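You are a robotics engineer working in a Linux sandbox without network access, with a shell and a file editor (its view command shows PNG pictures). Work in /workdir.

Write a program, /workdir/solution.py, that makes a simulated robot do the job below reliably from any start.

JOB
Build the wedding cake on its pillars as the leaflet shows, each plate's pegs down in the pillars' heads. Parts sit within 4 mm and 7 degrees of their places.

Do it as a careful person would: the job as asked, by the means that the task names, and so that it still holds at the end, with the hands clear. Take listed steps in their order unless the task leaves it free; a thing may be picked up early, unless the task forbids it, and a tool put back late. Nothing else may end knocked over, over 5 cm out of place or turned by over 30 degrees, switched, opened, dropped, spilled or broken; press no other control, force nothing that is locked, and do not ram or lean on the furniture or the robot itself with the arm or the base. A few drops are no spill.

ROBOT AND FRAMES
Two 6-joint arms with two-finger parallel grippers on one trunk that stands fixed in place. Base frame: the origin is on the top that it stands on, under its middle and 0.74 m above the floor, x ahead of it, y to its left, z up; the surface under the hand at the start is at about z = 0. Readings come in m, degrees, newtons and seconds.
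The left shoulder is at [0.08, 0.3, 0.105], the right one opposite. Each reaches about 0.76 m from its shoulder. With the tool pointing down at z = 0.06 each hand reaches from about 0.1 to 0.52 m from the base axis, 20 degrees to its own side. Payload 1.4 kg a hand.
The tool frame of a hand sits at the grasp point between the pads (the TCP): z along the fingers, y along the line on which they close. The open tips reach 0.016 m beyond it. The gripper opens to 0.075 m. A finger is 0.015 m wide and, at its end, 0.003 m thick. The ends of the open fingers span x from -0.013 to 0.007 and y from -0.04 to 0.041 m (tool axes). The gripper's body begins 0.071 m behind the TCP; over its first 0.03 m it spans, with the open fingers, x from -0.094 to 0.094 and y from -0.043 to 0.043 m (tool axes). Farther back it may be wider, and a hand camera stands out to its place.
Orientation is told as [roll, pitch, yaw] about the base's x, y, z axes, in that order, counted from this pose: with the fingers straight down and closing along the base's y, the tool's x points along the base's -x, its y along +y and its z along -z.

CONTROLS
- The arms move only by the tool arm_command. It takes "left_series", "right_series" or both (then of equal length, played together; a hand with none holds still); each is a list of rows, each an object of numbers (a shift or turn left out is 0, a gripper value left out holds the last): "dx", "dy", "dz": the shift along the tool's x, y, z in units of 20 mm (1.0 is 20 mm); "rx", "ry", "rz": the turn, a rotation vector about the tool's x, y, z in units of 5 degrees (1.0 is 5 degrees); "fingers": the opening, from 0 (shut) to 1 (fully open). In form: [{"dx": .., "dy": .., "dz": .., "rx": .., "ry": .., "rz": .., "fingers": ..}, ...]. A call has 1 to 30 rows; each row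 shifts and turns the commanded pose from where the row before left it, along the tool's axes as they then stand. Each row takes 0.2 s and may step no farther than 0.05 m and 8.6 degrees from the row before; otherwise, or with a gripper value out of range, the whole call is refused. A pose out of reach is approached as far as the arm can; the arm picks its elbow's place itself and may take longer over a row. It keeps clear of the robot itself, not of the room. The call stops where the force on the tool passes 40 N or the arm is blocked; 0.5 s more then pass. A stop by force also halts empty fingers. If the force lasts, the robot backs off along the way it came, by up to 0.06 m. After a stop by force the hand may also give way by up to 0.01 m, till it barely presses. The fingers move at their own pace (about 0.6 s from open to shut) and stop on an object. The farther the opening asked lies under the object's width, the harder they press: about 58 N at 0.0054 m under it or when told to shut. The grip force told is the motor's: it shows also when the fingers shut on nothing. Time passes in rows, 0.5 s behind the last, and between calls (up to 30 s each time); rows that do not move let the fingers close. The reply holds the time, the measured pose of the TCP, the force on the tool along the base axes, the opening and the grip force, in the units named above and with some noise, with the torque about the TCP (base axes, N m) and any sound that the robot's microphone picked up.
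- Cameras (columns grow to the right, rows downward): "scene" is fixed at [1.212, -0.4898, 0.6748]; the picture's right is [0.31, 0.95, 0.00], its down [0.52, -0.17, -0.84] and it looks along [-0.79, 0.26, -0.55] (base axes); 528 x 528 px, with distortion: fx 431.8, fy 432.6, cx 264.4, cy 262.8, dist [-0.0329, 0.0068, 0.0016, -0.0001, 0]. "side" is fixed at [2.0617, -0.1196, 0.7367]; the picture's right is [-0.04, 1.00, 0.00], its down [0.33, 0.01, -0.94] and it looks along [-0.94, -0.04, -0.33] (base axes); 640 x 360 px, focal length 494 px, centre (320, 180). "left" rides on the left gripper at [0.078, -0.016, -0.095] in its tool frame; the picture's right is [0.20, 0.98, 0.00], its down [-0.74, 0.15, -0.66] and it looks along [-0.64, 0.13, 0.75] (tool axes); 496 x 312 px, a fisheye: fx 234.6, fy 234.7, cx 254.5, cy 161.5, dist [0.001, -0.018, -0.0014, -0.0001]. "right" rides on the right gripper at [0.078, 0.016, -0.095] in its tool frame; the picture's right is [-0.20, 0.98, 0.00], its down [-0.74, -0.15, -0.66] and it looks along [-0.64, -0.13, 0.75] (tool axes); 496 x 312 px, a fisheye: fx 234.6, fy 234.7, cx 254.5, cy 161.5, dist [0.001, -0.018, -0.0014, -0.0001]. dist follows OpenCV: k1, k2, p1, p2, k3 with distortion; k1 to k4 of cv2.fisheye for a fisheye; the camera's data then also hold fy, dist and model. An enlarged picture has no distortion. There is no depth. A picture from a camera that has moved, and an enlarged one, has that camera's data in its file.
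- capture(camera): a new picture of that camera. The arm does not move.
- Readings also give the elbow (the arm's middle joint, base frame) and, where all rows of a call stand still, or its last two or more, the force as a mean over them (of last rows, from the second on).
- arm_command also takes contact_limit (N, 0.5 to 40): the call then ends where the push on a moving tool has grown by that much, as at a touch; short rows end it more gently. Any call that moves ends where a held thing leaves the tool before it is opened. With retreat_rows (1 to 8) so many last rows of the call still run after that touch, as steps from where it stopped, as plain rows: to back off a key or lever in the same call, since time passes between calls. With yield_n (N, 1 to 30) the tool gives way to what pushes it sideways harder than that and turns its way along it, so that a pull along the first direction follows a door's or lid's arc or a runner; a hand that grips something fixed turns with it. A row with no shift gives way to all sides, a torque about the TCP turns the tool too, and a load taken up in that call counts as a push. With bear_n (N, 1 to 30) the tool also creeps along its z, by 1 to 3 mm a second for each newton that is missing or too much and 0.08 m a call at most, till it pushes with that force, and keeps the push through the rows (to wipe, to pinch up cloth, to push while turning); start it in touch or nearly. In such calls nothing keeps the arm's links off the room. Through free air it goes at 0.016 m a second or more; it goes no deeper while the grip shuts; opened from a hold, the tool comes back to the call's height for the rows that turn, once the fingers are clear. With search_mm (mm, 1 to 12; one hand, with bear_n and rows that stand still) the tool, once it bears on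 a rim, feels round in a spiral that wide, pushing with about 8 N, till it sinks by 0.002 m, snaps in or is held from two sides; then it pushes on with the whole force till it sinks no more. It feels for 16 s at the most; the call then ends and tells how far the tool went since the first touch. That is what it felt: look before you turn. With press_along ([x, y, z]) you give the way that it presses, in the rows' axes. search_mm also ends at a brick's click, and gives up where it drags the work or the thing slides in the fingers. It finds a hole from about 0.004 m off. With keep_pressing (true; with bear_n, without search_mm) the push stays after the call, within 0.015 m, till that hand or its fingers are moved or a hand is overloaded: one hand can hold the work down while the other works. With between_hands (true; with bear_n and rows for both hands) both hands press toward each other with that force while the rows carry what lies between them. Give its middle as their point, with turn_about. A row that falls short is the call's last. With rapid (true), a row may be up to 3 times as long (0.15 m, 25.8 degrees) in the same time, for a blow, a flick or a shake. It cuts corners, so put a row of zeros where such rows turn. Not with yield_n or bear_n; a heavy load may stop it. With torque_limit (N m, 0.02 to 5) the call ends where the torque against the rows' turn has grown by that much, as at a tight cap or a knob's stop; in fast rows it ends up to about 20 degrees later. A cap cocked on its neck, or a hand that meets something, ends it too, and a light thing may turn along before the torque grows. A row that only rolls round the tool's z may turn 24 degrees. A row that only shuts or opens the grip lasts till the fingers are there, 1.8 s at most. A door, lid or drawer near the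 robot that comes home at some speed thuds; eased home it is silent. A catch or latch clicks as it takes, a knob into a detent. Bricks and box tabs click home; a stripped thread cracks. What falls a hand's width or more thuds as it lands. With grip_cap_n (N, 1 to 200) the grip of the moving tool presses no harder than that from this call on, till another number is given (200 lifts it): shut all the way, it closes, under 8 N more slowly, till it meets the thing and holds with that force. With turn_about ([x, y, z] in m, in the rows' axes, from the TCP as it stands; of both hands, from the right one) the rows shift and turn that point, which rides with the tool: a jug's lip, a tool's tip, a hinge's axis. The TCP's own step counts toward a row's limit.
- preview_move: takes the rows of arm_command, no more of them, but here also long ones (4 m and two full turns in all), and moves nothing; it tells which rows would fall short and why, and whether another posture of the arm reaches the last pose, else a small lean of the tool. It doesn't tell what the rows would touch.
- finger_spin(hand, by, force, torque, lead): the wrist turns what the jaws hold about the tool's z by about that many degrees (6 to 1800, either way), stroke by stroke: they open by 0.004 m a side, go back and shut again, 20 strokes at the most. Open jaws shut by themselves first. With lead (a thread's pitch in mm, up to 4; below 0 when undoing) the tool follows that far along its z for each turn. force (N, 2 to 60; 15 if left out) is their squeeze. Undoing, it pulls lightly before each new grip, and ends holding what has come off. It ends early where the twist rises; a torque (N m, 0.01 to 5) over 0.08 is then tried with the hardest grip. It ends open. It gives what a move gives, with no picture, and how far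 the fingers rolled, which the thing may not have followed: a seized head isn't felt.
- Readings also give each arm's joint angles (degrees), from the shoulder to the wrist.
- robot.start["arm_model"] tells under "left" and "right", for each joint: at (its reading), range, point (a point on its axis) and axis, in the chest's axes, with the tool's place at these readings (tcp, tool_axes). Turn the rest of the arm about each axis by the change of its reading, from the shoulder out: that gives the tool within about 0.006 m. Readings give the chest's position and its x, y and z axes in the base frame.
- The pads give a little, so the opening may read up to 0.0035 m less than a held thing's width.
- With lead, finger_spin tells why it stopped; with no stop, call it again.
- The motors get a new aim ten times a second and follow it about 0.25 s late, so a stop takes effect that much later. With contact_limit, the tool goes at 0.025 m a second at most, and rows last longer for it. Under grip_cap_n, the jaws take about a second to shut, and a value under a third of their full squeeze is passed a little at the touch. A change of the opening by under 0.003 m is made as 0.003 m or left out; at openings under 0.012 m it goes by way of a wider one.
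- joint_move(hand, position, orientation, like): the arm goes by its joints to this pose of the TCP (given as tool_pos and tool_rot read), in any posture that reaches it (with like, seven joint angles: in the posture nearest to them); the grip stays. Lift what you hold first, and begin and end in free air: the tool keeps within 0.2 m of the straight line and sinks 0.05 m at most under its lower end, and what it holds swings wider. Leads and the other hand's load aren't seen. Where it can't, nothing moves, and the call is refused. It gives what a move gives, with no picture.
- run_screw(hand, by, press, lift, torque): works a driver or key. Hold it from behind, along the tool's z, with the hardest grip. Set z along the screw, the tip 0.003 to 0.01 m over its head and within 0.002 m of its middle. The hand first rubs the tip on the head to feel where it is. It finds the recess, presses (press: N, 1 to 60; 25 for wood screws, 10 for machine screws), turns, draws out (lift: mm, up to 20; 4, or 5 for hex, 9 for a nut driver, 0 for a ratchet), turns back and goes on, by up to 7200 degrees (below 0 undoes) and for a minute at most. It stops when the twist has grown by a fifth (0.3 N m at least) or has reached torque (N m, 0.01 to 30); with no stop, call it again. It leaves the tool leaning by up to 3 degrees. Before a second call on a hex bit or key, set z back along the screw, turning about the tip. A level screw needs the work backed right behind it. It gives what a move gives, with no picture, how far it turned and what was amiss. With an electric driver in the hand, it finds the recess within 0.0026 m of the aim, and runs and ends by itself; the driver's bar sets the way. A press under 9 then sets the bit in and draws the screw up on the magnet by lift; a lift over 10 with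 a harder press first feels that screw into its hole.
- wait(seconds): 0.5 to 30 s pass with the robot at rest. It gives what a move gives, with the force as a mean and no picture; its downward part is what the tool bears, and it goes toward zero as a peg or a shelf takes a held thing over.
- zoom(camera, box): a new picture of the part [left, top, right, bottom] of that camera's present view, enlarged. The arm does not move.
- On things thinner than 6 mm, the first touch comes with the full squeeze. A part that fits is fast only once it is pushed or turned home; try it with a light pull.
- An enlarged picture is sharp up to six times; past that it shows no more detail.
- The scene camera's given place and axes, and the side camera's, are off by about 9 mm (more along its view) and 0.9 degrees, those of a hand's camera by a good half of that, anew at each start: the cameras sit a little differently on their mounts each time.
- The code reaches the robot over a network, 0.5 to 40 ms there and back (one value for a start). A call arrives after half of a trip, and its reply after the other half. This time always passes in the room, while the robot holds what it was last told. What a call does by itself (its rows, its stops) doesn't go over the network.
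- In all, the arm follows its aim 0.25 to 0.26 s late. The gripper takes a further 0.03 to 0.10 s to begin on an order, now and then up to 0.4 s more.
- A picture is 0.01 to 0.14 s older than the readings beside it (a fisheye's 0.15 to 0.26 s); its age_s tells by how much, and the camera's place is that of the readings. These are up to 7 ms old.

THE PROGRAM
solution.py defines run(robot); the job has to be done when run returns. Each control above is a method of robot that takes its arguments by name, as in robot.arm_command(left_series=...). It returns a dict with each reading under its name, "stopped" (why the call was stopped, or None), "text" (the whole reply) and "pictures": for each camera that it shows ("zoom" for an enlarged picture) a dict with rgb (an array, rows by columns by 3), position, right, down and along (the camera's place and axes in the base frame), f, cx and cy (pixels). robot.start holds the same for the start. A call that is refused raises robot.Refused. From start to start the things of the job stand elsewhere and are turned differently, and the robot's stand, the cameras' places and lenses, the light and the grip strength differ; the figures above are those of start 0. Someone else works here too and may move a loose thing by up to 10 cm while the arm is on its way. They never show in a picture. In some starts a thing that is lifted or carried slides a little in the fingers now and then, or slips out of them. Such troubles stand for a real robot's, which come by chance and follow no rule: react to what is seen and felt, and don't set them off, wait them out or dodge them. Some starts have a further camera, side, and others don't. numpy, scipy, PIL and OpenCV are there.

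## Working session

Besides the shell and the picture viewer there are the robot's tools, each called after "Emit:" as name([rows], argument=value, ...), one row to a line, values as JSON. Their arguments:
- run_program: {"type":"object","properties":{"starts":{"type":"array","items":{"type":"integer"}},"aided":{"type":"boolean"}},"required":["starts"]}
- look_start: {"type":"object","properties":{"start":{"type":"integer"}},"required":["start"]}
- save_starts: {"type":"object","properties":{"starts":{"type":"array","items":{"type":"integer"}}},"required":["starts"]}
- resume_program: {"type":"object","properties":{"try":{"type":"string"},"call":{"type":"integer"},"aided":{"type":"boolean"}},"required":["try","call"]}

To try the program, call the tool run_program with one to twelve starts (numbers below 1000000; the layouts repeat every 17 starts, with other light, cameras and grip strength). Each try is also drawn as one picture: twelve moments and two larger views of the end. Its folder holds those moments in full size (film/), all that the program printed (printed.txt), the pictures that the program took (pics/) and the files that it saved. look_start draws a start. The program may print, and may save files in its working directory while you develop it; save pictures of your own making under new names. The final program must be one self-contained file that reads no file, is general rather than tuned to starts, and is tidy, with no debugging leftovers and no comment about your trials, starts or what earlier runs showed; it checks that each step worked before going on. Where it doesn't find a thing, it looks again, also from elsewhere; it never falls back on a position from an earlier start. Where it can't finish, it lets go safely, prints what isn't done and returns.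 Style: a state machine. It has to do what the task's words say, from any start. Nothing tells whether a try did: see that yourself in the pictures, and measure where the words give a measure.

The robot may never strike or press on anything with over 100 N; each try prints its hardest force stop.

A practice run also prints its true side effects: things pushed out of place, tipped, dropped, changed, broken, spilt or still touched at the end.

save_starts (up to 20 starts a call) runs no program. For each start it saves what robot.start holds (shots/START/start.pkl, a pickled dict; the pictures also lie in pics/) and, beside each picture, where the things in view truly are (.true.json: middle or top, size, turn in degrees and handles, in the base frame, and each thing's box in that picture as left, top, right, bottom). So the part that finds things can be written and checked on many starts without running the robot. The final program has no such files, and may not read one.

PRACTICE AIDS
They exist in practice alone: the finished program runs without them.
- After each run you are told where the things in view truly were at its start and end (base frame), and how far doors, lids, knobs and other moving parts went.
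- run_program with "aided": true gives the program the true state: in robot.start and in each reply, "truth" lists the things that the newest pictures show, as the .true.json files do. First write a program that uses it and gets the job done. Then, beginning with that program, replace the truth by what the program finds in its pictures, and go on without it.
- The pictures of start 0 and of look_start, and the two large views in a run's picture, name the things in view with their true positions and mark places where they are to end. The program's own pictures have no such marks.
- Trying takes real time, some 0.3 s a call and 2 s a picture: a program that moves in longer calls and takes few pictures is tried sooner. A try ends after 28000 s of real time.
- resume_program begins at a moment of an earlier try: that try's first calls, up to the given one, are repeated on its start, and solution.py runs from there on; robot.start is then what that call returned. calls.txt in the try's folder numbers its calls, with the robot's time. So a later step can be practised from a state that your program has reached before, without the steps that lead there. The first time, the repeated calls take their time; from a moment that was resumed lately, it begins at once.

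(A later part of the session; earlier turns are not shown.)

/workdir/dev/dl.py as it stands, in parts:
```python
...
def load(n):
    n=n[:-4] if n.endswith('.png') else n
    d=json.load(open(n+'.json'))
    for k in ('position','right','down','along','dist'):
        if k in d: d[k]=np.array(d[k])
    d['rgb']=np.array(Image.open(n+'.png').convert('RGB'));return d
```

```bash
cd /workdir/runs; ls; python3 - <<'E'
import glob,re
for d in sorted(glob.glob('00[78]_*')):
    L=open(d+'/printed.txt').read().split('\n')
    for h in ('right','left'):
        for j in range(6):
            r=[l.split() for l in L if l.startswith('%s %d '%(h,j))]
            print(d,h,j,' '.join('%s>%s'%(x[3],x[5]) + ('/'+x[6] if x[3]=='0.90' else '') for x in r))
E
sed -n 19,36p 007*/printed.txt
```

```text
002_start13
003_start11
004_start0
005_start16
006_start16
007_start16
007_start3
007_start16 right 0 0.30>0.25 0.60>0.59 0.90>0.84/0.85 1.20>1.24 1.50>1.51 1.80>1.75 2.10>2.10 1.80>1.75 1.50>1.43 1.20>1.10 0.90>0.79/0.81 0.60>0.60 0.30>0.39 0.00>0.01 -0.30>-0.23 -0.60>-0.67 0.00>0.09
007_start16 right 1 0.30>0.07 0.60>0.50 0.90>0.59/0.59 1.20>1.00 1.50>1.08 1.80>1.64 2.10>1.84 1.80>1.85 1.50>1.90 1.20>1.40 0.90>1.37/1.40 0.60>1.14 0.30>0.95 0.00>0.36 -0.30>-0.10 -0.60>-0.05 0.00>-0.03
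007_start16 right 2 0.30>0.90 0.60>1.07 0.90>0.98/0.98 1.20>1.26 1.50>1.69 1.80>1.61 2.10>2.31 1.80>2.05 1.50>1.15 1.20>0.98 0.90>0.20/0.23 0.60>0.37 0.30>-0.33 0.00>-0.14 -0.30>-0.87 -0.60>-1.09 0.00>-0.27
007_start16 right 3 0.30>-0.06 0.60>0.48 0.90>0.40/0.38 1.20>1.18 1.50>1.17 1.80>1.70 2.10>1.61 1.80>1.84 1.50>1.92 1.20>1.29 0.90>1.06/1.09 0.60>0.81 0.30>0.53 0.00>0.41 -0.30>0.08 -0.60>-0.57 0.00>0.03
007_start16 right 4 0.30>-0.01 0.60>0.67 0.90>0.66/0.66 1.20>0.96 1.50>1.67 1.80>1.69 2.10>2.08 1.80>2.08 1.50>1.72 1.20>1.67 0.90>0.90/0.90 0.60>0.94 0.30>0.78 0.00>0.17 -0.30>0.19 -0.60>-0.07 0.00>-0.02
007_start16 right 5 0.30>0.11 0.60>0.64 0.90>0.60/0.60 1.20>0.98 1.50>0.97 1.80>1.51 2.10>2.04 1.80>1.93 1.50>1.43 1.20>1.51 0.90>1.04/1.14 0.60>0.71 0.30>0.62 0.00>0.06 -0.30>0.02 -0.60>-0.47 0.00>-0.02
007_start16 left 0 0.30>0.32 0.60>0.79 0.90>0.94/0.88 1.20>1.25 1.50>1.49 1.80>1.91 2.10>1.93 1.80>1.77 1.50>1.57 1.20>1.28 0.90>0.87/0.81 0.60>0.63 0.30>0.30 0.00>-0.10 -0.30>-0.43 -0.60>-0.58 0.00>-0.08
007_start16 left 1 0.30>0.03 0.60>0.10 0.90>0.62/0.68 1.20>0.81 1.50>1.31 1.80>1.33 2.10>1.83 1.80>2.02 1.50>1.47 1.20>1.47 0.90>1.22/1.20 0.60>1.02 0.30>0.69 0.00>0.54 -0.30>-0.08 -0.60>-0.60 0.00>0.02
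007_start16 left 2 0.30>-0.14 0.60>0.49 0.90>0.85/0.85 1.20>0.78 1.50>1.38 1.80>1.43 2.10>1.96 1.80>1.34 1.50>1.57 1.20>0.82 0.90>0.25/0.43 0.60>0.16 0.30>-0.42 0.00>-0.29 -0.30>-0.55 -0.60>-0.71 0.00>-0.39
007_start16 left 3 0.30>0.28 0.60>0.80 0.90>0.73/0.73 1.20>1.18 1.50>1.24 1.80>1.93 2.10>1.91 1.80>2.00 1.50>1.52 1.20>1.45 0.90>1.08/1.08 0.60>1.11 0.30>0.54 0.00>0.62 -0.30>-0.09 -0.60>-0.07 0.00>0.31
007_start16 left 4 0.30>-0.13 0.60>0.34 0.90>0.47/0.47 1.20>0.67 1.50>1.24 1.80>1.25 2.10>1.54 1.80>1.69 1.50>1.56 1.20>1.23 0.90>0.59/0.58 0.60>0.70 0.30>0.25 0.00>0.34 -0.30>0.01 -0.60>-0.67 0.00>-0.27
007_start16 left 5 0.30>0.28 0.60>0.66 0.90>0.72/0.71 1.20>1.05 1.50>1.10 1.80>1.70 2.10>1.69 1.80>1.66 1.50>1.70 1.20>1.24 0.90>1.23/1.23 0.60>0.79 0.30>0.69 0.00>0.09 -0.30>-0.32 -0.60>-0.34 0.00>0.21
007_start3 right 0 0.30>0.28 0.60>0.61 0.90>0.91/0.91 1.20>1.17 1.50>1.54 1.80>1.78 2.10>2.10 1.80>1.93 1.50>1.50 1.20>1.13 0.90>1.00/1.00 0.60>0.69 0.30>0.32 0.00>0.11 -0.30>-0.13 -0.60>-0.48 0.00>-0.05
007_start3 right 1 0.30>0.03 0.60>0.59 0.90>0.74/0.74 1.20>1.19 1.50>1.52 1.80>1.52 2.10>2.32 1.80>2.16 1.50>1.91 1.20>1.14 0.90>1.20/1.23 0.60>0.58 0.30>0.66 0.00>0.15 -0.30>0.18 -0.60>-0.33 0.00>0.08
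007_start3 right 2 0.30>0.31 0.60>0.31 0.90>1.00/0.90 1.20>1.32 1.50>1.90 1.80>1.86 2.10>2.67 1.80>1.98 1.50>1.22 1.20>1.61 0.90>0.92/0.87 0.60>0.54 0.30>0.12 0.00>-0.56 -0.30>-0.26 -0.60>-0.88 0.00>-0.17
007_start3 right 3 0.30>0.05 0.60>0.47 0.90>0.50/0.50 1.20>1.01 1.50>1.41 1.80>1.45 2.10>1.87 1.80>1.96 1.50>1.31 1.20>1.32 0.90>1.41/1.44 0.60>0.76 0.30>0.57 0.00>-0.02 -0.30>-0.21 -0.60>-0.57 0.00>-0.19
007_start3 right 4 0.30>0.08 0.60>0.58 0.90>0.60/0.60 1.20>0.95 1.50>1.41 1.80>1.43 2.10>1.74 1.80>1.79 1.50>1.77 1.20>1.47 0.90>0.91/0.90 0.60>0.90 0.30>0.53 0.00>0.35 -0.30>-0.29 -0.60>-0.22 0.00>-0.06
007_start3 right 5 0.30>0.04 0.60>0.44 0.90>0.80/0.81 1.20>0.81 1.50>1.14 1.80>1.57 2.10>1.94 1.80>1.81 1.50>1.81 1.20>1.33 0.90>0.96/0.96 0.60>0.96 0.30>0.51 0.00>0.43 -0.30>0.01 -0.60>-0.41 0.00>0.01
007_start3 left 0 0.30>0.16 0.60>0.52 0.90>0.94/0.90 1.20>1.20 1.50>1.55 1.80>1.84 2.10>2.07 1.80>1.86 1.50>1.66 1.20>1.33 0.90>0.87/0.86 0.60>0.65 0.30>0.35 0.00>0.09 -0.30>-0.30 -0.60>-0.65 0.00>-0.02
007_start3 left 1 0.30>0.10 0.60>0.47 0.90>0.48/0.46 1.20>1.04 1.50>1.46 1.80>1.44 2.10>2.10 1.80>1.87 1.50>1.82 1.20>1.34 0.90>0.89/0.90 0.60>0.77 0.30>0.30 0.00>0.27 -0.30>-0.33 -0.60>-0.35 0.00>0.16
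007_start3 left 2 0.30>0.21 0.60>0.95 0.90>0.87/0.90 1.20>1.47 1.50>1.61 1.80>2.09 2.10>2.13 1.80>2.03 1.50>1.62 1.20>1.39 0.90>0.84/0.81 0.60>0.72 0.30>0.35 0.00>0.30 -0.30>-0.23 -0.60>-1.02 0.00>0.07
007_start3 left 3 0.30>-0.10 0.60>0.61 0.90>0.61/0.61 1.20>1.13 1.50>1.40 1.80>1.36 2.10>1.82 1.80>1.73 1.50>1.15 1.20>1.29 0.90>0.71/0.68 0.60>0.47 0.30>0.52 0.00>0.05 -0.30>-0.24 -0.60>-0.34 0.00>-0.17
007_start3 left 4 0.30>0.32 0.60>0.22 0.90>0.82/0.83 1.20>1.38 1.50>1.17 1.80>1.56 2.10>2.20 1.80>2.17 1.50>1.46 1.20>1.48 0.90>1.13/1.13 0.60>0.65 0.30>0.65 0.00>0.33 -0.30>-0.20 -0.60>-0.42 0.00>-0.25
007_start3 left 5 0.30>0.19 0.60>0.28 0.90>0.83/0.82 1.20>0.82 1.50>1.26 1.80>1.26 2.10>1.74 1.80>1.78 1.50>1.78 1.20>1.31 0.90>1.30/1.30 0.60>0.65 0.30>0.72 0.00>0.26 -0.30>0.20 -0.60>-0.28 0.00>-0.20
right 1 cmd  0.30 got  0.07  0.07 [-0.    0.07  0.42 -0.39  0.06  0.08] [4.5, 1.2, 2.2] 17.6
right 1 cmd  0.60 got  0.50  0.50 [-0.05  0.5   0.14 -0.05 -0.02  0.13] [0.3, 0.1, 0.7] 18.4
right 1 cmd  0.90 got  0.59  0.59 [-0.16  0.59  0.43 -0.32 -0.03  0.12] [-0.1, 0.8, 1.1] 20.6
right 1 cmd  1.20 got  1.00  1.00 [-0.08  1.    0.22 -0.02  0.1   0.02] [-2.3, -0.2, -2.3] 21.3
right 1 cmd  1.50 got  1.08  1.08 [ 0.13  1.08  0.4  -0.18  0.26  0.12] [-0.1, 0.0, 1.2] 22.0
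right 1 cmd  1.80 got  1.64  1.64 [ 0.03  1.64  0.23 -0.06  0.06  0.12] [4.6, 1.1, 2.8] 22.7
right 1 cmd  2.10 got  1.84  1.84 [-0.01  1.84  0.32 -0.26  0.03  0.09] [-1.5, -0.9, -0.7] 23.4
right 1 cmd  1.80 got  1.85  1.85 [ 0.09  1.85  0.12 -0.17  0.03  0.09] [-1.0, -0.5, -1.6] 24.2
right 1 cmd  1.50 got  1.90  1.90 [ 0.18  1.9  -0.51  0.2   0.03  0.07] [0.4, -0.7, 0.4] 24.9
right 1 cmd  1.20 got  1.40  1.40 [ 0.31  1.4  -0.05 -0.14  0.2   0.18] [4.3, 1.9, 3.3] 25.6
right 1 cmd  0.90 got  1.37  1.40 [ 0.21  1.4  -0.34  0.04  0.15  0.1 ] [1.1, 0.6, -0.9] 27.8
right 1 cmd  0.60 got  1.14  1.14 [ 0.19  1.14 -0.56  0.12  0.15  0.08] [0.6, -0.1, -1.8] 28.5
right 1 cmd  0.30 got  0.95  0.95 [ 0.16  0.95 -0.62  0.27  0.18  0.13] [0.5, 0.9, -1.1] 29.3
right 1 cmd  0.00 got  0.36  0.36 [ 0.11  0.36 -0.18 -0.08  0.16  0.09] [-1.8, -0.3, -2.4] 30.0
right 1 cmd -0.30 got -0.10 -0.10 [ 0.12 -0.1   0.02 -0.21  0.17  0.09] [2.3, 1.1, 1.7] 30.7
right 1 cmd -0.60 got -0.05 -0.05 [ 0.06 -0.05 -0.55  0.2   0.14  0.04] [2.4, 2.1, 0.5] 31.4
right 1 cmd  0.00 got -0.03 -0.03 [-0.01 -0.03  0.03 -0.   -0.01 -0.01] [3.7, 0.6, 2.6] 32.1
right 2 cmd  0.30 got  0.90  0.90 [-0.03 -0.32  0.9  -0.28 -0.02 -0.02] [-4.5, -1.4, -4.1] 32.9
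```

```bash
cd /workdir; ls; ls dev runs; cat dev/base0.py
```

```text
dev
pics
runs
shots
solution.py
start0
dev:
base0.py
dl.py
e1.py
e2.py
e3.py
e4.py
fit0.py
g1.py
g2.py
g3.py
g4.py
k1.py
k2.py
k3.py

runs:
002_start13
003_start11
004_start0
005_start16
006_start16
007_start16
007_start3
import numpy as np, json, pickle, cv2
from PIL import Image
from scipy.spatial.transform import Rotation as Rot
R0=np.diag([-1.,1.,-1.])
def rpy2R(rpy): return Rot.from_euler('xyz',rpy,degrees=True).as_matrix()@R0
def R2rpy(R): return Rot.from_matrix(R@R0.T).as_euler('xyz',degrees=True)
def rv(v): return Rot.from_rotvec(v).as_matrix()
def vr(R): return Rot.from_matrix(R).as_rotvec()
def unit(v): v=np.asarray(v,float); return v/np.linalg.norm(v)
class Kin:
    def __init__(s,model,chest):
        idx=[0,1,3,4,5,6]
        s.at=np.radians(np.array(model['at'])[idx]); s.rng=np.radians(np.array(model['range'])[idx])
        s.pt=np.array(model['point'])[idx]+chest; s.ax=np.array([unit(model['axis'][i]) for i in idx])
        s.tcp=np.array(model['tcp'])+chest; s.R=Rot.from_matrix(np.array(model['tool_axes']).T).as_matrix()
    def fk(s,q,full=False):
        R=np.eye(3);t=np.zeros(3);P=[];A=[]
        for i in range(6):
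            P.append(R@s.pt[i]+t);A.append(R@s.ax[i])
            Ri=cv2.Rodrigues(s.ax[i]*(q[i]-s.at[i]))[0]
            t=t+R@(s.pt[i]-Ri@s.pt[i]);R=R@Ri
        p=R@s.tcp+t
        if full: return p,R@s.R,np.array(P),np.array(A)
        return p,R@s.R
    def jac(s,q):
        p,R,P,A=s.fk(q,True)
        return p,R,np.vstack([np.cross(A,p-P).T,A.T])
    def ik(s,p,R,q0=None):
        best=None
        seeds=[q0] if q0 is not None else []
        seeds+=[s.at,s.at+np.array([0,.5,0,-1,0,0])]
        for q in seeds:
            q=np.array(q,float)
            for it in range(80):
                pc,Rc,J=s.jac(q)
                e=np.r_[p-pc,0.2*vr(R@Rc.T)];J=J*np.array([1,1,1,.2,.2,.2])[:,None]
                if np.linalg.norm(e)<1e-5:break
                dq=np.linalg.solve(J.T@J+1e-5*np.eye(6),J.T@e)
                dq*=min(1,.4/np.abs(dq).max())
                q=np.clip(q+dq,s.rng[:,0],s.rng[:,1])
            err=np.linalg.norm(e)
            if best is None or err<best[1]:best=(q,err)
            if err<1e-4:break
        return best
def proj(p,P):
    d=np.array(P)-p['position']
    x,y,z=d@p['right'],d@p['down'],d@p['along']
    if p.get('model')=='fisheye':
        r=np.hypot(x,y);th=np.arctan2(r,z);k=p['dist'];td=th*(1+k[0]*th**2+k[1]*th**4+k[2]*th**6+k[3]*th**8)
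        return p['cx']+p['f']*td*x/r,p['cy']+p['fy']*td*y/r
    return p['cx']+p['f']*x/z, p['cy']+p['f']*y/z
def toolR(z,x):
    z=unit(z);x=np.asarray(x,float);x=unit(x-z*(x@z));return np.c_[x,np.cross(z,x),z]
class Bot:
    def __init__(s,robot):
        s.r=robot;s.last=robot.start;s.cmd={};s.log=[];s.truth=robot.start.get('truth')
        s.cams=dict(robot.start['pictures'])
        s.kin={h:Kin(robot.start['arm_model'][h],np.array(robot.start['chest position'])) for h in ('left','right')} if 'arm_model' in robot.start else None
        for h in ('left','right'): s.cmd[h]=s.pose(h)
    def pose(s,h): return np.array(s.last[h+'_tool_pos']),rpy2R(s.last[h+'_tool_rot'])
    def q(s,h): return np.radians(np.array(s.last[h+'_joint angles'])[[0,1,3,4,5,6]])
    def take(s,r):
        if 'time' in r and 'right_tool_pos' in r: s.last=r
        if r.get('truth'): s.truth=r['truth']
        for c,p in r.get('pictures',{}).items(): s.cams[c]=p
        return r
    def rows(s,h,p,R,step=0.03,ang=7,n=None):
        p0,R0_=s.cmd[h];w=vr(R0_.T@R)
        n=n or max(1,int(np.ceil(max(np.linalg.norm(p-p0)/step,np.degrees(np.linalg.norm(w))/ang))))
        out=[]
        for i in range(n):
            Ri=R0_@rv(w*i/n);d=Ri.T@(p-p0)/n/0.02;a=np.degrees(w/n)/5
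            out.append(dict(dx=d[0],dy=d[1],dz=d[2],rx=a[0],ry=a[1],rz=a[2]))
        return [{k:float(v) for k,v in r.items()} for r in out]
    def go(s,h,p,R=None,fingers=None,step=0.03,ang=7,n=None,tail=0,**kw):
        p=np.array(p,float);R=s.cmd[h][1] if R is None else R
        rows=s.rows(h,p,R,step,ang,n)+[{'dx':0.0} for _ in range(tail)]
        if fingers is not None: rows[0]['fingers']=float(fingers)
        for i in range(0,len(rows),30):
            r=s.take(s.r.arm_command(**{h+'_series':rows[i:i+30]},**kw))
            if r['stopped']: print('STOP',r['stopped'])
        s.cmd[h]=(p,R)
        return r
    def show(s,h,tag=''):
        p,R=s.pose(h);pc,Rc=s.cmd[h]
        print(tag,h,'t',s.last['time'],'p',p,'err mm',np.round((p-pc)*1e3,1),'deg',np.round(np.degrees(vr(R@Rc.T)),1),'F',s.last[h+'_force'],'T',s.last[h+'_torque'],'w',s.last[h+'_grip_width'],s.last[h+'_finger_force'],'q',s.last[h+'_joint angles'])
    def save(s,name,p):
        Image.fromarray(p['rgb']).save(name+'.png')
        d={k:(v.tolist() if hasattr(v,'tolist') else v) for k,v in p.items() if k!='rgb'}
        d['readings']={k:v for k,v in s.last.items() if k.startswith(('left_','right_'))}
        d['truth']=s.truth
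        json.dump(d,open(name+'.json','w'))
    def cap(s,cam,name):
        r=s.take(s.r.capture(camera=cam));s.save(name,r['pictures'][cam]);return r['pictures'][cam]
    def zoom(s,cam,P,half,name):
        u,v=proj(s.cams[cam],P);H,W=s.cams[cam]['rgb'].shape[:2];hh=half*H/W
        u=np.clip(u,half,W-half);v=np.clip(v,hh,H-hh)
        r=s.take(s.r.zoom(camera=cam,box=[int(u-half),int(v-hh),int(u+half),int(v+hh)]));s.save(name,r['pictures']['zoom']);return r['pictures']['zoom']
    def thing(s,name,i=0):
        return [t for t in s.truth if t['name']==name][i]
    def goq(s,h,q1,fingers=None,speed=1.0,**kw):
        k=s.kin[h];q0,e=k.ik(*s.cmd[h],s.q(h))
        n=1
        while True:
            ps=[k.fk(q0+(q1-q0)*i/n) for i in range(n+1)];ps[0]=s.cmd[h]
            m=max(max(np.linalg.norm(a[0]-b[0])/0.035,np.degrees(np.linalg.norm(vr(a[1].T@b[1])))/7.5) for a,b in zip(ps,ps[1:]))/speed
            if m<=1:break
            n=max(n+1,int(n*m))
        rows=[]
        for a,b in zip(ps,ps[1:]):
            d=a[1].T@(b[0]-a[0])/0.02;w=np.degrees(vr(a[1].T@b[1]))/5
            rows.append(dict(zip(('dx','dy','dz','rx','ry','rz'),map(float,np.r_[d,w]))))
        if fingers is not None: rows[0]['fingers']=float(fingers)
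        for i in range(0,len(rows),30):
            r=s.take(s.r.arm_command(**{h+'_series':rows[i:i+30]},**kw))
            if r['stopped'] or 'reach' in r['text']: print('STOP',r['stopped'],[l for l in r['text'].split('\n') if 'reach' in l])
        s.cmd[h]=ps[-1]
    def goto(s,h,p,R,**kw):
        q,e=s.kin[h].ik(np.array(p,float),R,s.q(h))
        assert e<1e-3,(h,p,e,np.degrees(q))
        s.goq(h,q,**kw)
def tilted(az,tilt,roll=0):
    a,t=np.radians([az,tilt])
    z=np.array([np.cos(a)*np.sin(t),np.sin(a)*np.sin(t),-np.cos(t)])
    x=np.array([-np.cos(a)*np.cos(t),-np.sin(a)*np.cos(t),-np.sin(t)])
    return toolR(z,x)@rv([0,0,np.radians(roll)])
def campose(h,p,R):
    sy=1 if h=='right' else -1
    return p+R@[0.078,0.016*sy,-0.095], R@unit([-0.64,-0.13*sy,0.75])
def viewpose(h,target,dist,az,elev,roll=0):
    sy=1 if h=='right' else -1
    A=unit([-0.64,-0.13*sy,0.75]);Rr=unit([-0.2*sy,0.98,0]);Rr=unit(Rr-A*(A@Rr));C=np.c_[Rr,np.cross(A,Rr),A]
    a,e=np.radians([az,elev]);al=np.array([np.cos(a)*np.cos(e),np.sin(a)*np.cos(e),-np.sin(e)])
    r=unit(np.cross([0,0,1.],al));W=np.c_[r,np.cross(al,r),al]@rv([0,0,np.radians(roll)])
    R=W@C.T;c=np.array(target)-al*dist
    return c-R@[0.078,0.016*sy,-0.095],R
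```

```bash
cd /workdir; cat dev/fit0.py; cat dev/dl.py; cat dev/g2.py
```

```text
from dl import *
from scipy.optimize import least_squares
from scipy.ndimage import gaussian_filter1d
LUM=np.array([1,1,1])/3.; WARM=np.array([1,0,-1.])
def camRT(p):
    R=np.c_[p['right'],p['down'],p['along']];u,_,vt=np.linalg.svd(R);return u@vt,np.array(p['position'],float)
def pj(p,R,c,P):
    d=(P-c)@R
    return np.stack([p['cx']+p['f']*d[:,0]/d[:,2],p['cy']+p.get('fy',p['f'])*d[:,1]/d[:,2]],1)
def ring(c,r,z,n,d,N,o=(0,0),lim=0.12):
    a=(np.arange(N)+.5)*2*np.pi/N;e=np.c_[np.cos(a),np.sin(a),0*a];Z=np.array([0,0,1.])
    P=e*r+[o[0],o[1],z];v=c-P;v/=np.linalg.norm(v,axis=1)[:,None]
    return P,np.cross(Z,e),e*d[0]+Z*d[1],((e*n[0]+Z*n[1])*v).sum(1)>lim
def limb(c,r,z,rho,up,N,o=(0,0)):
    a=(np.arange(N)+.5)*2*np.pi/N;e=np.c_[np.cos(a),np.sin(a),0*a];Z=np.array([0,0,1.])
    C=e*(r-rho)+[o[0],o[1],z-up*rho];v=c-C;vr_=(v*e).sum(1);vz=v[:,2]*up
    m=np.hypot(vr_,vz);ph=np.arctan2(vz,vr_);dl=np.arccos(np.clip(rho/m,-1,1))
    ps=np.where(vz>0,ph-dl,ph+dl);ok=(ps>=0)&(ps<=np.pi/2)
    n=e*np.cos(ps)[:,None]+Z*up*np.sin(ps)[:,None]
    return C+rho*n,np.cross(Z,e),n,ok
def side(c,r,z0,z1,N,o=(0,0)):
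    v=c[:2]-o;D=np.hypot(*v);a0=np.arctan2(v[1],v[0]);da=np.arccos(min(r/D,0.99))
    a=np.repeat([a0-da,a0+da],N);e=np.c_[np.cos(a),np.sin(a),0*a]
    P=e*r+np.c_[np.full(2*N,o[0]),np.full(2*N,o[1]),np.tile(np.linspace(z0,z1,N),2)]
    return P,np.tile([0,0,1.],(2*N,1)),e,np.full(2*N,D>r*1.05)
def hidden(c,P,r,z0,z1,o=(0,0)):
    d=c-P;p=P[:,:2]-o;a=(d[:,:2]**2).sum(1)+1e-12;b=(p*d[:,:2]).sum(1);cc=(p*p).sum(1)-r*r
    q=b*b-a*cc;s=np.sqrt(np.maximum(q,0));t0,t1=(-b-s)/a,(-b+s)/a
    dz=np.where(abs(d[:,2])<1e-9,1e-9,d[:,2]);u0,u1=(z0-P[:,2])/dz,(z1-P[:,2])/dz
    return (q>0)&(np.maximum(np.maximum(t0,np.minimum(u0,u1)),0)<np.minimum(np.minimum(t1,np.maximum(u0,u1)),1))
def search(p,uv,n,w,K):
    img=p.setdefault('_f',p['rgb'].astype('f4'));H,W=img.shape[:2]
    s=np.arange(-K-3,K+3.01,0.5);t=np.c_[-n[:,1],n[:,0]]
    prof=0
    for k in (-1,0,1):
        X=uv[:,None]+s[None,:,None]*n[:,None]+k*t[:,None]
        prof=prof+cv2.remap(img,(X[...,0]-OFF).astype('f4'),(X[...,1]-OFF).astype('f4'),cv2.INTER_LINEAR,borderMode=cv2.BORDER_REPLICATE)/3
    D=gaussian_filter1d(prof,1.6,axis=1,order=1)*2
    r=np.linalg.norm(D,axis=2)/1.7 if w is None else D@w
    r=r[:,5:-5];s=s[5:-5]
    pk=(r[:,1:-1]>=r[:,:-2])&(r[:,1:-1]>r[:,2:])
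    sc=np.where(pk,r[:,1:-1]*np.exp(-0.5*(s[1:-1]/K/0.8)**2),-1e9);i=sc.argmax(1)+1;j=np.arange(len(i))
    a,b,c=r[j,i-1],r[j,i],r[j,i+1];off=s[i]+0.25*(a-c)/np.minimum(a-2*b+c,-1e-6)
    ok=(sc.max(1)>3)&(uv.min(1)>4)&(uv[:,0]<W-4)&(uv[:,1]<H-4)
    return uv+off[:,None]*n,ok
OFF=0.5
def tier_curves(G,c,kind):
    g=lambda k:G[kind+k];out=[]
    R,H=g('R'),g('H');occ=lambda P:hidden(c,P,R-0.001,g('zp'),H-0.003)
    holes={'b':[(0,0)],'m':[],'t':[(0,0)]}[kind]
    if kind!='t': holes=holes+[(g('rh')*np.cos(a),g('rh')*np.sin(a)) for a in np.radians([90,210,330])]
    for o in holes:
        out.append(('hole',ring(c,g('ri'),H+g('dz'),(0,1),(1,0),24,o),LUM))
        out.append(('ring',ring(c,g('ro'),H+g('dz'),(0,1),(1,0),24,o),np.array([0,0,1.])))
    out.append(('ribbon',ring(c,R+0.0003,g('zr'),(1,0),(0,1),160),WARM))
    out.append(('top',limb(c,R,H,g('rho'),1,160),None))
    out.append(('side',side(c,R,g('zr')+.002,H-g('rho'),10),None))
    P,T,N,ok=limb(c,g('Rp'),g('zp'),g('rp'),1,160);out.append(('plate',(P,T,N,ok&~hidden(c,P,R+0.004,g('zp'),H)),None))
    out.append(('under',limb(c,g('Rp'),g('zu'),g('rp'),-1,160),None))
    return out
G0=dict(bR=.1,bH=.072,bzp=.012,bzu=0,bRp=.122,brp=.001,brho=.006,brh=.056,bri=.006,bro=.009,bdz=0,bzr=.028,
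 mR=.065,mH=.067,mzp=.017,mzu=0.012,mRp=.086,mrp=.001,mrho=.006,mrh=.036,mri=.006,mro=.009,mdz=0,mzr=.032,
 tR=.04,tH=.062,tzp=.017,tzu=0.012,tRp=.058,trp=.001,trho=.006,tri=.006,tro=.009,tdz=0,tzr=.032)
def draw(p,R,c,curves,Ro,po,scale=2):
    im=cv2.resize(p['rgb'],None,fx=scale,fy=scale,interpolation=cv2.INTER_CUBIC)
    for name,(P,T,N,ok),w in curves:
        for u in pj(p,R,c,P[ok]@Ro.T+po): cv2.circle(im,(int((u[0]*scale-.5)*16),int((u[1]*scale-.5)*16)),16,(255,0,0),-1,cv2.LINE_AA,4)
    return im
def Rz(d): return rv([0,0,np.radians(d)])
def flat(curves):
    P=np.vstack([c[1][0] for c in curves]);T=np.vstack([c[1][1] for c in curves]);N=np.vstack([c[1][2] for c in curves]);ok=np.concatenate([c[1][3] for c in curves])
    return P,T,N,ok
def normals(p,R,c,P,T,N):
    uv=pj(p,R,c,P);t=pj(p,R,c,P+1e-4*T)-uv;d=pj(p,R,c,P+1e-4*N)-uv
    n=np.c_[t[:,1],-t[:,0]]/np.linalg.norm(t,axis=1)[:,None];n*=np.sign((n*d).sum(1))[:,None]
    return uv,n
def match(p,R,c,curves,K):
    tg=[];ns=[];oks=[]
    for name,(P,T,N,ok),w in curves:
        uv,n=normals(p,R,c,P,T,N);m,o=search(p,uv,n,w,K if name not in('hole','ring') else min(K,6));tg.append(m);ns.append(n);oks.append(o&ok)
    return np.vstack(tg),np.vstack(ns),np.concatenate(oks)
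def coarse(p,R,c,curves,rng=70):
    g=cv2.GaussianBlur(p['rgb'].astype('f4'),(0,0),2.5);gx=cv2.Sobel(g,-1,1,0)/8;gy=cv2.Sobel(g,-1,0,1)/8
    H,W=g.shape[:2];S=np.zeros((rng+1,rng+1));o=np.arange(-rng,rng+1,2)
    for name,(P,T,N,ok),w in curves:
        if not ok.any():continue
        uv,n=normals(p,R,c,P[ok],T[ok],N[ok]);ww=LUM if w is None else w;ax,ay=gx@ww,gy@ww
        for u,m in zip(uv.astype(int),n):
            X=np.clip(u[0]+o,0,W-1);Y=np.clip(u[1]+o,0,H-1);r=ax[np.ix_(Y,X)]*m[0]+ay[np.ix_(Y,X)]*m[1]
            S+=np.clip(abs(r) if w is None else r,-5,5)*(2 if name=='hole' else 1)
    j,i=np.unravel_index(S.argmax(),S.shape);du,dv=o[i],o[j]
    P=flat(curves)[0].mean(0);u=pj(p,R,c,P[None])[0]
    a=unit([(u[0]-p['cx'])/p['f'],(u[1]-p['cy'])/p['f'],1]);b=unit([(u[0]+du-p['cx'])/p['f'],(u[1]+dv-p['cy'])/p['f'],1])
    return R@rv(np.cross(b,a))
def refine(p,R,c,fn,Ks=(20,12,8,5,3)):
    for K in Ks:
        cv=fn(c);tg,n,ok=match(p,R,c,cv,K);P=flat(cv)[0][ok];tg=tg[ok];n=n[ok]
        f=lambda x:np.r_[((pj(p,rv(x[:3])@R,rv(x[:3])@c+x[3:],P)-tg)*n).sum(1),x[:3]*K/2,x[3:]*K*2]
        r=least_squares(f,np.zeros(6),loss='cauchy',f_scale=K/6);x=r.x
        R,c=rv(x[:3])@R,rv(x[:3])@c+x[3:]
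    return R,c,np.median(abs(r.fun)),(abs(r.fun)<1).sum()
import sys; sys.path.insert(0,'/workdir/dev')
from base0 import *
np.set_printoptions(precision=4,suppress=True,linewidth=200)
def load(n):
    n=n[:-4] if n.endswith('.png') else n
    d=json.load(open(n+'.json'))
    for k in ('position','right','down','along','dist'):
        if k in d: d[k]=np.array(d[k])
    d['rgb']=np.array(Image.open(n+'.png').convert('RGB'));return d
from fit0 import *
import fit0
views=pickle.load(open('/tmp/views.pkl','rb'))
G=dict(G0);G.update(mR=.068,mrh=.034)
def bundle(views,G,keys,fn,Ks=(6,4,3,2.5,2,2)):
    for K in Ks:
        H=np.zeros((len(keys),)*2);g=np.zeros(len(keys));st=[];allr=[]
        for v in views:
            p,k,R,c=v[:4];cv=fn(G,c,k);tg,n,ok=match(p,R,c,cv,K)
            res=lambda P,R,c:((pj(p,R,c,P[ok])-tg[ok])*n[ok]).sum(1)
            P=flat(cv)[0];r=res(P,R,c);w=1/(1+(r/(K/5))**2);allr.append(r)
            A=np.array([(res(P,rv(e[:3])@R,rv(e[:3])@c+e[3:])-r)/1e-5 for e in np.eye(6)*1e-5]).T
            B=np.array([(res(flat(fn({**G,q:G[q]+1e-5},c,k))[0],R,c)-r)/1e-5 for q in keys]).T
            Hi=np.linalg.inv(A.T@(A*w[:,None])+np.eye(6)*10);AB=A.T@(B*w[:,None]);ga=A.T@(w*r)
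            H+=B.T@(B*w[:,None])-AB.T@Hi@AB;g+=B.T@(w*r)-AB.T@Hi@ga;st.append((Hi,AB,ga))
        H+=np.eye(len(keys))*1e5
        d=-np.linalg.solve(H,g)
        for q,x in zip(keys,d):G[q]+=x
        for v,(Hi,AB,ga) in zip(views,st):
            e=-Hi@(ga+AB@d);v[2],v[3]=rv(e[:3])@v[2],rv(e[:3])@v[3]+e[3:]
        print(K,np.median(abs(np.concatenate(allr))).round(3),{q:round(G[q]*1e3,2) for q in keys})
    print('sd',(np.sqrt(np.diag(np.linalg.inv(H)))*0.3e3).round(2))
if __name__=='__main__':
    for k,keys in (('b','R zp rho rh ri ro dz zr zu'),('m','R zp rho rh ri ro zr zu'),('t','R zp rho ri ro zr zu')):
        vs=[v for v in views if v[1]==k]
        bundle(vs,G,[k+q for q in keys.split()],tier_curves,(8,6,4,3,2.5,2,2))
    pickle.dump((views,G),open('/tmp/views2.pkl','wb'))
```

View /workdir/start0/pics/000_scene.png

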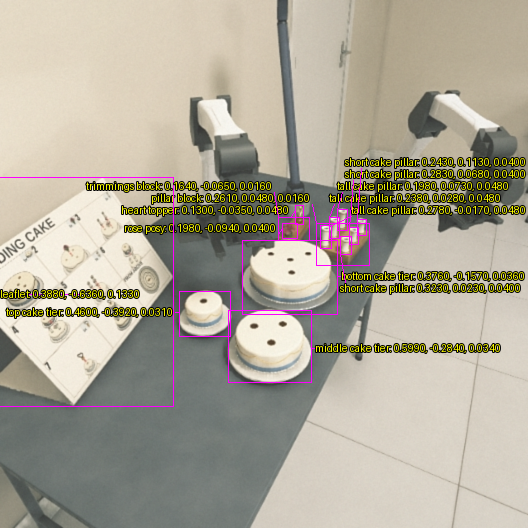

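```bash
cd /workdir; ls runs/005_start16 runs/006_start16 runs/002_start13; cat /tmp/mont.py; python3 -c "
import json,glob
import numpy as np
for s in range(17):
    d={}
    for f in sorted(glob.glob(f'shots/{s}/pics/000_*.true.json')):
        for t in json.load(open(f))['things']:
            d[(t['name'],tuple(np.round(t['centre'],3)))]=t
    print(s,[(k[0].split()[0][:4]+k[0].split()[-1][:2],round(t['centre'][0],3),round(t['centre'][1],3),round(t['yaw'])) for k,t in d.items() if 'pillar'!=k[0].split()[-1]])
"
```

```text
runs/002_start13:
bottom_cake_tier.png
calls.txt
film
film.png
leaf.png
leaf0.png
leaf1.png
leaf2.png
leaf3.png
leaf4.png
leaf5.png
leaf6.png
middle_cake_tier.png
pics
pillar_block.png
printed.txt
solution.py
top_cake_tier.png
trimmings_block.png

runs/005_start16:
calls.txt
film
film.png
g_x2_100.json
g_x2_100.png
g_x2_15.json
g_x2_15.png
g_x_100.json
g_x_100.png
g_x_15.json
g_x_15.png
g_y_100.json
g_y_100.png
g_y_15.json
g_y_15.png
gg_x2_100.json
gg_x2_100.png
gg_x2_15.json
gg_x2_15.png
gg_x_100.json
gg_x_100.png
gg_x_15.json
gg_x_15.png
gg_y_100.json
gg_y_100.png
gg_y_15.json
gg_y_15.png
l0.json
l0.png
l_bottom.json
l_bottom.png
l_middle.json
l_middle.png
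l_top.json
l_top.png
lf0.json
lf0.png
lf1.json
lf1.png
lf2.json
lf2.png
lf3.json
lf3.png
lf4.json
lf4.png
lf5.json
lf5.png
ll_bottom.json
ll_bottom.png
ll_middle.json
ll_middle.png
ll_top.json
ll_top.png
pics
printed.txt
r0.json
r0.png
s_bottom.json
s_bottom.png
s_middle.json
s_middle.png
s_pillar.json
s_pillar.png
s_top.json
s_top.png
s_trimmings.json
s_trimmings.png
solution.py

runs/006_start16:
calls.txt
f00.json
f00.png
f01.json
f01.png
f02.json
f02.png
f03.json
f03.png
f04.json
f04.png
f05.json
f05.png
f06.json
f06.png
f07.json
f07.png
f08.json
f08.png
f09.json
f09.png
f10.json
f10.png
f11.json
f11.png
f12.json
f12.png
f13.json
f13.png
f14.json
f14.png
f15.json
f15.png
f16.json
f16.png
f17.json
f17.png
f18.json
f18.png
f19.json
f19.png
f20.json
f20.png
f21.json
f21.png
f22.json
f22.png
f23.json
f23.png
f24.json
f24.png
f25.json
f25.png
f26.json
f26.png
f27.json
f27.png
f28.json
f28.png
f29.json
f29.png
f30.json
f30.png
f31.json
f31.png
f32.json
f32.png
f33.json
f33.png
f34.json
f34.png
f35.json
f35.png
film
film.png
pics
printed.txt
s_bottom.json
s_bottom.png
s_middle.json
s_middle.png
s_pillar.json
s_pillar.png
s_top.json
s_top.png
s_trimmings.json
s_trimmings.png
solution.py
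y03_0_0.json
y03_0_0.png
y03_0_1.json
y03_0_1.png
y03_1_0.json
y03_1_0.png
y03_1_1.json
y03_1_1.png
y03_2_0.json
y03_2_0.png
y03_2_1.json
y03_2_1.png
y03_3_0.json
y03_3_0.png
y03_3_1.json
y03_3_1.png
y03_4_0.json
y03_4_0.png
y03_4_1.json
y03_4_1.png
y03_5_0.json
y03_5_0.png
y03_5_1.json
y03_5_1.png
y08_0_0.json
y08_0_0.png
y08_0_1.json
y08_0_1.png
y08_1_0.json
y08_1_0.png
y08_1_1.json
y08_1_1.png
y08_2_0.json
y08_2_0.png
y08_2_1.json
y08_2_1.png
y08_3_0.json
y08_3_0.png
y08_3_1.json
y08_3_1.png
y08_4_0.json
y08_4_0.png
y08_4_1.json
y08_4_1.png
y08_5_0.json
y08_5_0.png
y08_5_1.json
y08_5_1.png
z00.json
z00.png
z01.json
z01.png
z02.json
z02.png
z03.json
z03.png
z04.json
z04.png
z05.json
z05.png
z06.json
z06.png
z07.json
z07.png
z08.json
z08.png
z09.json
z09.png
z10.json
z10.png
z11.json
z11.png
z12.json
z12.png
z13.json
z13.png
z14.json
z14.png
z15.json
z15.png
z16.json
z16.png
z17.json
z17.png
z18.json
z18.png
z19.json
z19.png
z20.json
z20.png
z21.json
z21.png
z22.json
z22.png
z23.json
z23.png
z24.json
z24.png
z25.json
z25.png
z26.json
z26.png
z27.json
z27.png
z28.json
z28.png
z29.json
z29.png
z30.json
z30.png
z31.json
z31.png
z32.json
z32.png
z33.json
z33.png
z34.json
z34.png
z35.json
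z35.png
import sys
from PIL import Image
out=sys.argv[1]; n=int(sys.argv[2]); fs=sys.argv[3:]
ims=[Image.open(f).convert('RGB') for f in fs]
w=max(i.width for i in ims); h=max(i.height for i in ims)
W=Image.new('RGB',(w*n,h*((len(ims)+n-1)//n)))
for j,im in enumerate(ims): W.paste(im,((j%n)*w,(j//n)*h))
W.save(out)
0 [('bottti', 0.376, -0.157, 133), ('middti', 0.599, -0.284, 138), ('topti', 0.46, -0.392, 131), ('rosepo', 0.198, -0.094, -41), ('hearto', 0.13, -0.035, 139), ('pillbl', 0.261, 0.048, 132), ('leafle', 0.388, -0.636, 147), ('trimbl', 0.164, -0.065, 139)]
1 [('bottti', 0.359, -0.142, 130), ('middti', 0.613, -0.281, 140), ('topti', 0.444, -0.372, 137), ('rosepo', 0.182, -0.044, -37), ('hearto', 0.109, 0.01, 143), ('pillbl', 0.234, 0.089, 133), ('leafle', 0.388, -0.64, 122), ('trimbl', 0.146, -0.017, 143)]
2 [('bottti', 0.383, -0.16, 138), ('middti', 0.63, -0.297, 134), ('topti', 0.473, -0.422, 110), ('rosepo', 0.146, -0.155, -46), ('hearto', 0.084, -0.09, 134), ('pillbl', 0.262, 0.102, 151), ('leafle', 0.294, -0.558, 144), ('trimbl', 0.115, -0.123, 134)]
3 [('bottti', 0.351, -0.162, 135), ('middti', 0.604, -0.277, 132), ('topti', 0.458, -0.389, 130), ('rosepo', 0.144, -0.016, -65), ('hearto', 0.105, 0.066, 115), ('pillbl', 0.235, 0.096, 142), ('leafle', 0.398, -0.591, 134), ('trimbl', 0.124, 0.025, 115)]
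4 [('bottti', 0.404, -0.15, 146), ('middti', 0.646, -0.333, 135), ('topti', 0.476, -0.414, 136), ('rosepo', 0.193, -0.081, -29), ('hearto', 0.114, -0.037, 151), ('leafle', 0.292, -0.536, 121), ('pillbl', 0.245, 0.075, 127), ('trimbl', 0.154, -0.059, 151)]
5 [('bottti', 0.368, -0.205, 132), ('middti', 0.655, -0.324, 142), ('topti', 0.482, -0.439, 127), ('rosepo', 0.165, -0.115, -71), ('hearto', 0.136, -0.03, 109), ('leafle', 0.284, -0.515, 139), ('pillbl', 0.243, 0.073, 132), ('trimbl', 0.15, -0.073, 109)]
6 [('bottti', 0.38, -0.164, 130), ('middti', 0.647, -0.323, 125), ('topti', 0.466, -0.398, 140), ('rosepo', 0.146, -0.111, -57), ('hearto', 0.097, -0.036, 123), ('pillbl', 0.249, 0.099, 121), ('leafle', 0.367, -0.613, 131), ('trimbl', 0.121, -0.073, 123)]
7 [('bottti', 0.355, -0.19, 142), ('middti', 0.624, -0.309, 138), ('topti', 0.487, -0.421, 142), ('rosepo', 0.195, -0.057, -18), ('hearto', 0.11, -0.029, 162), ('pillbl', 0.246, 0.099, 151), ('leafle', 0.252, -0.543, 133), ('trimbl', 0.153, -0.043, 162)]
8 [('bottti', 0.378, -0.184, 133), ('middti', 0.66, -0.328, 143), ('topti', 0.452, -0.443, 146), ('rosepo', 0.162, -0.153, -27), ('hearto', 0.082, -0.112, 153), ('pillbl', 0.283, 0.084, 145), ('trimbl', 0.122, -0.133, 153), ('leafle', 0.315, -0.64, 139)]
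9 [('bottti', 0.412, -0.123, 131), ('middti', 0.602, -0.278, 139), ('topti', 0.446, -0.407, 114), ('rosepo', 0.222, -0.193, -49), ('hearto', 0.162, -0.125, 131), ('pillbl', 0.251, 0.104, 122), ('trimbl', 0.192, -0.159, 131), ('leafle', 0.336, -0.629, 121)]
10 [('bottti', 0.379, -0.162, 133), ('middti', 0.635, -0.338, 138), ('topti', 0.467, -0.43, 136), ('rosepo', 0.193, -0.078, -60), ('hearto', 0.148, 0.0, 120), ('pillbl', 0.246, 0.103, 118), ('leafle', 0.39, -0.628, 133), ('trimbl', 0.171, -0.039, 120)]
11 [('bottti', 0.406, -0.145, 133), ('middti', 0.609, -0.298, 136), ('topti', 0.505, -0.431, 131), ('rosepo', 0.166, -0.062, -71), ('hearto', 0.136, 0.023, 109), ('pillbl', 0.25, 0.101, 133), ('leafle', 0.305, -0.57, 148), ('trimbl', 0.151, -0.019, 109)]
12 [('bottti', 0.343, -0.127, 140), ('middti', 0.583, -0.271, 132), ('topti', 0.378, -0.421, 131), ('rosepo', 0.158, -0.026, -59), ('hearto', 0.112, 0.052, 121), ('pillbl', 0.235, 0.112, 144), ('leafle', 0.286, -0.641, 136), ('trimbl', 0.135, 0.013, 121)]
13 [('bottti', 0.382, -0.122, 134), ('middti', 0.58, -0.257, 139), ('topti', 0.426, -0.36, 136), ('rosepo', 0.178, -0.05, -78), ('hearto', 0.159, 0.038, 102), ('pillbl', 0.263, 0.092, 140), ('leafle', 0.386, -0.644, 151), ('trimbl', 0.169, -0.006, 102)]
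14 [('bottti', 0.374, -0.116, 144), ('middti', 0.616, -0.281, 131), ('topti', 0.456, -0.402, 123), ('rosepo', 0.185, 0.021, -27), ('hearto', 0.105, 0.061, 153), ('pillbl', 0.242, 0.122, 136), ('leafle', 0.297, -0.611, 131), ('trimbl', 0.145, 0.041, 153)]
15 [('bottti', 0.367, -0.199, 130), ('middti', 0.622, -0.325, 135), ('topti', 0.445, -0.441, 113), ('rosepo', 0.231, -0.078, -67), ('hearto', 0.196, 0.005, 113), ('pillbl', 0.255, 0.103, 142), ('leafle', 0.31, -0.601, 136), ('trimbl', 0.213, -0.036, 113)]
16 [('bottti', 0.395, -0.109, 137), ('middti', 0.605, -0.301, 141), ('topti', 0.428, -0.364, 135), ('rosepo', 0.149, -0.146, -52), ('hearto', 0.093, -0.076, 128), ('pillbl', 0.262, 0.092, 152), ('leafle', 0.347, -0.611, 141), ('trimbl', 0.121, -0.111, 128)]
```

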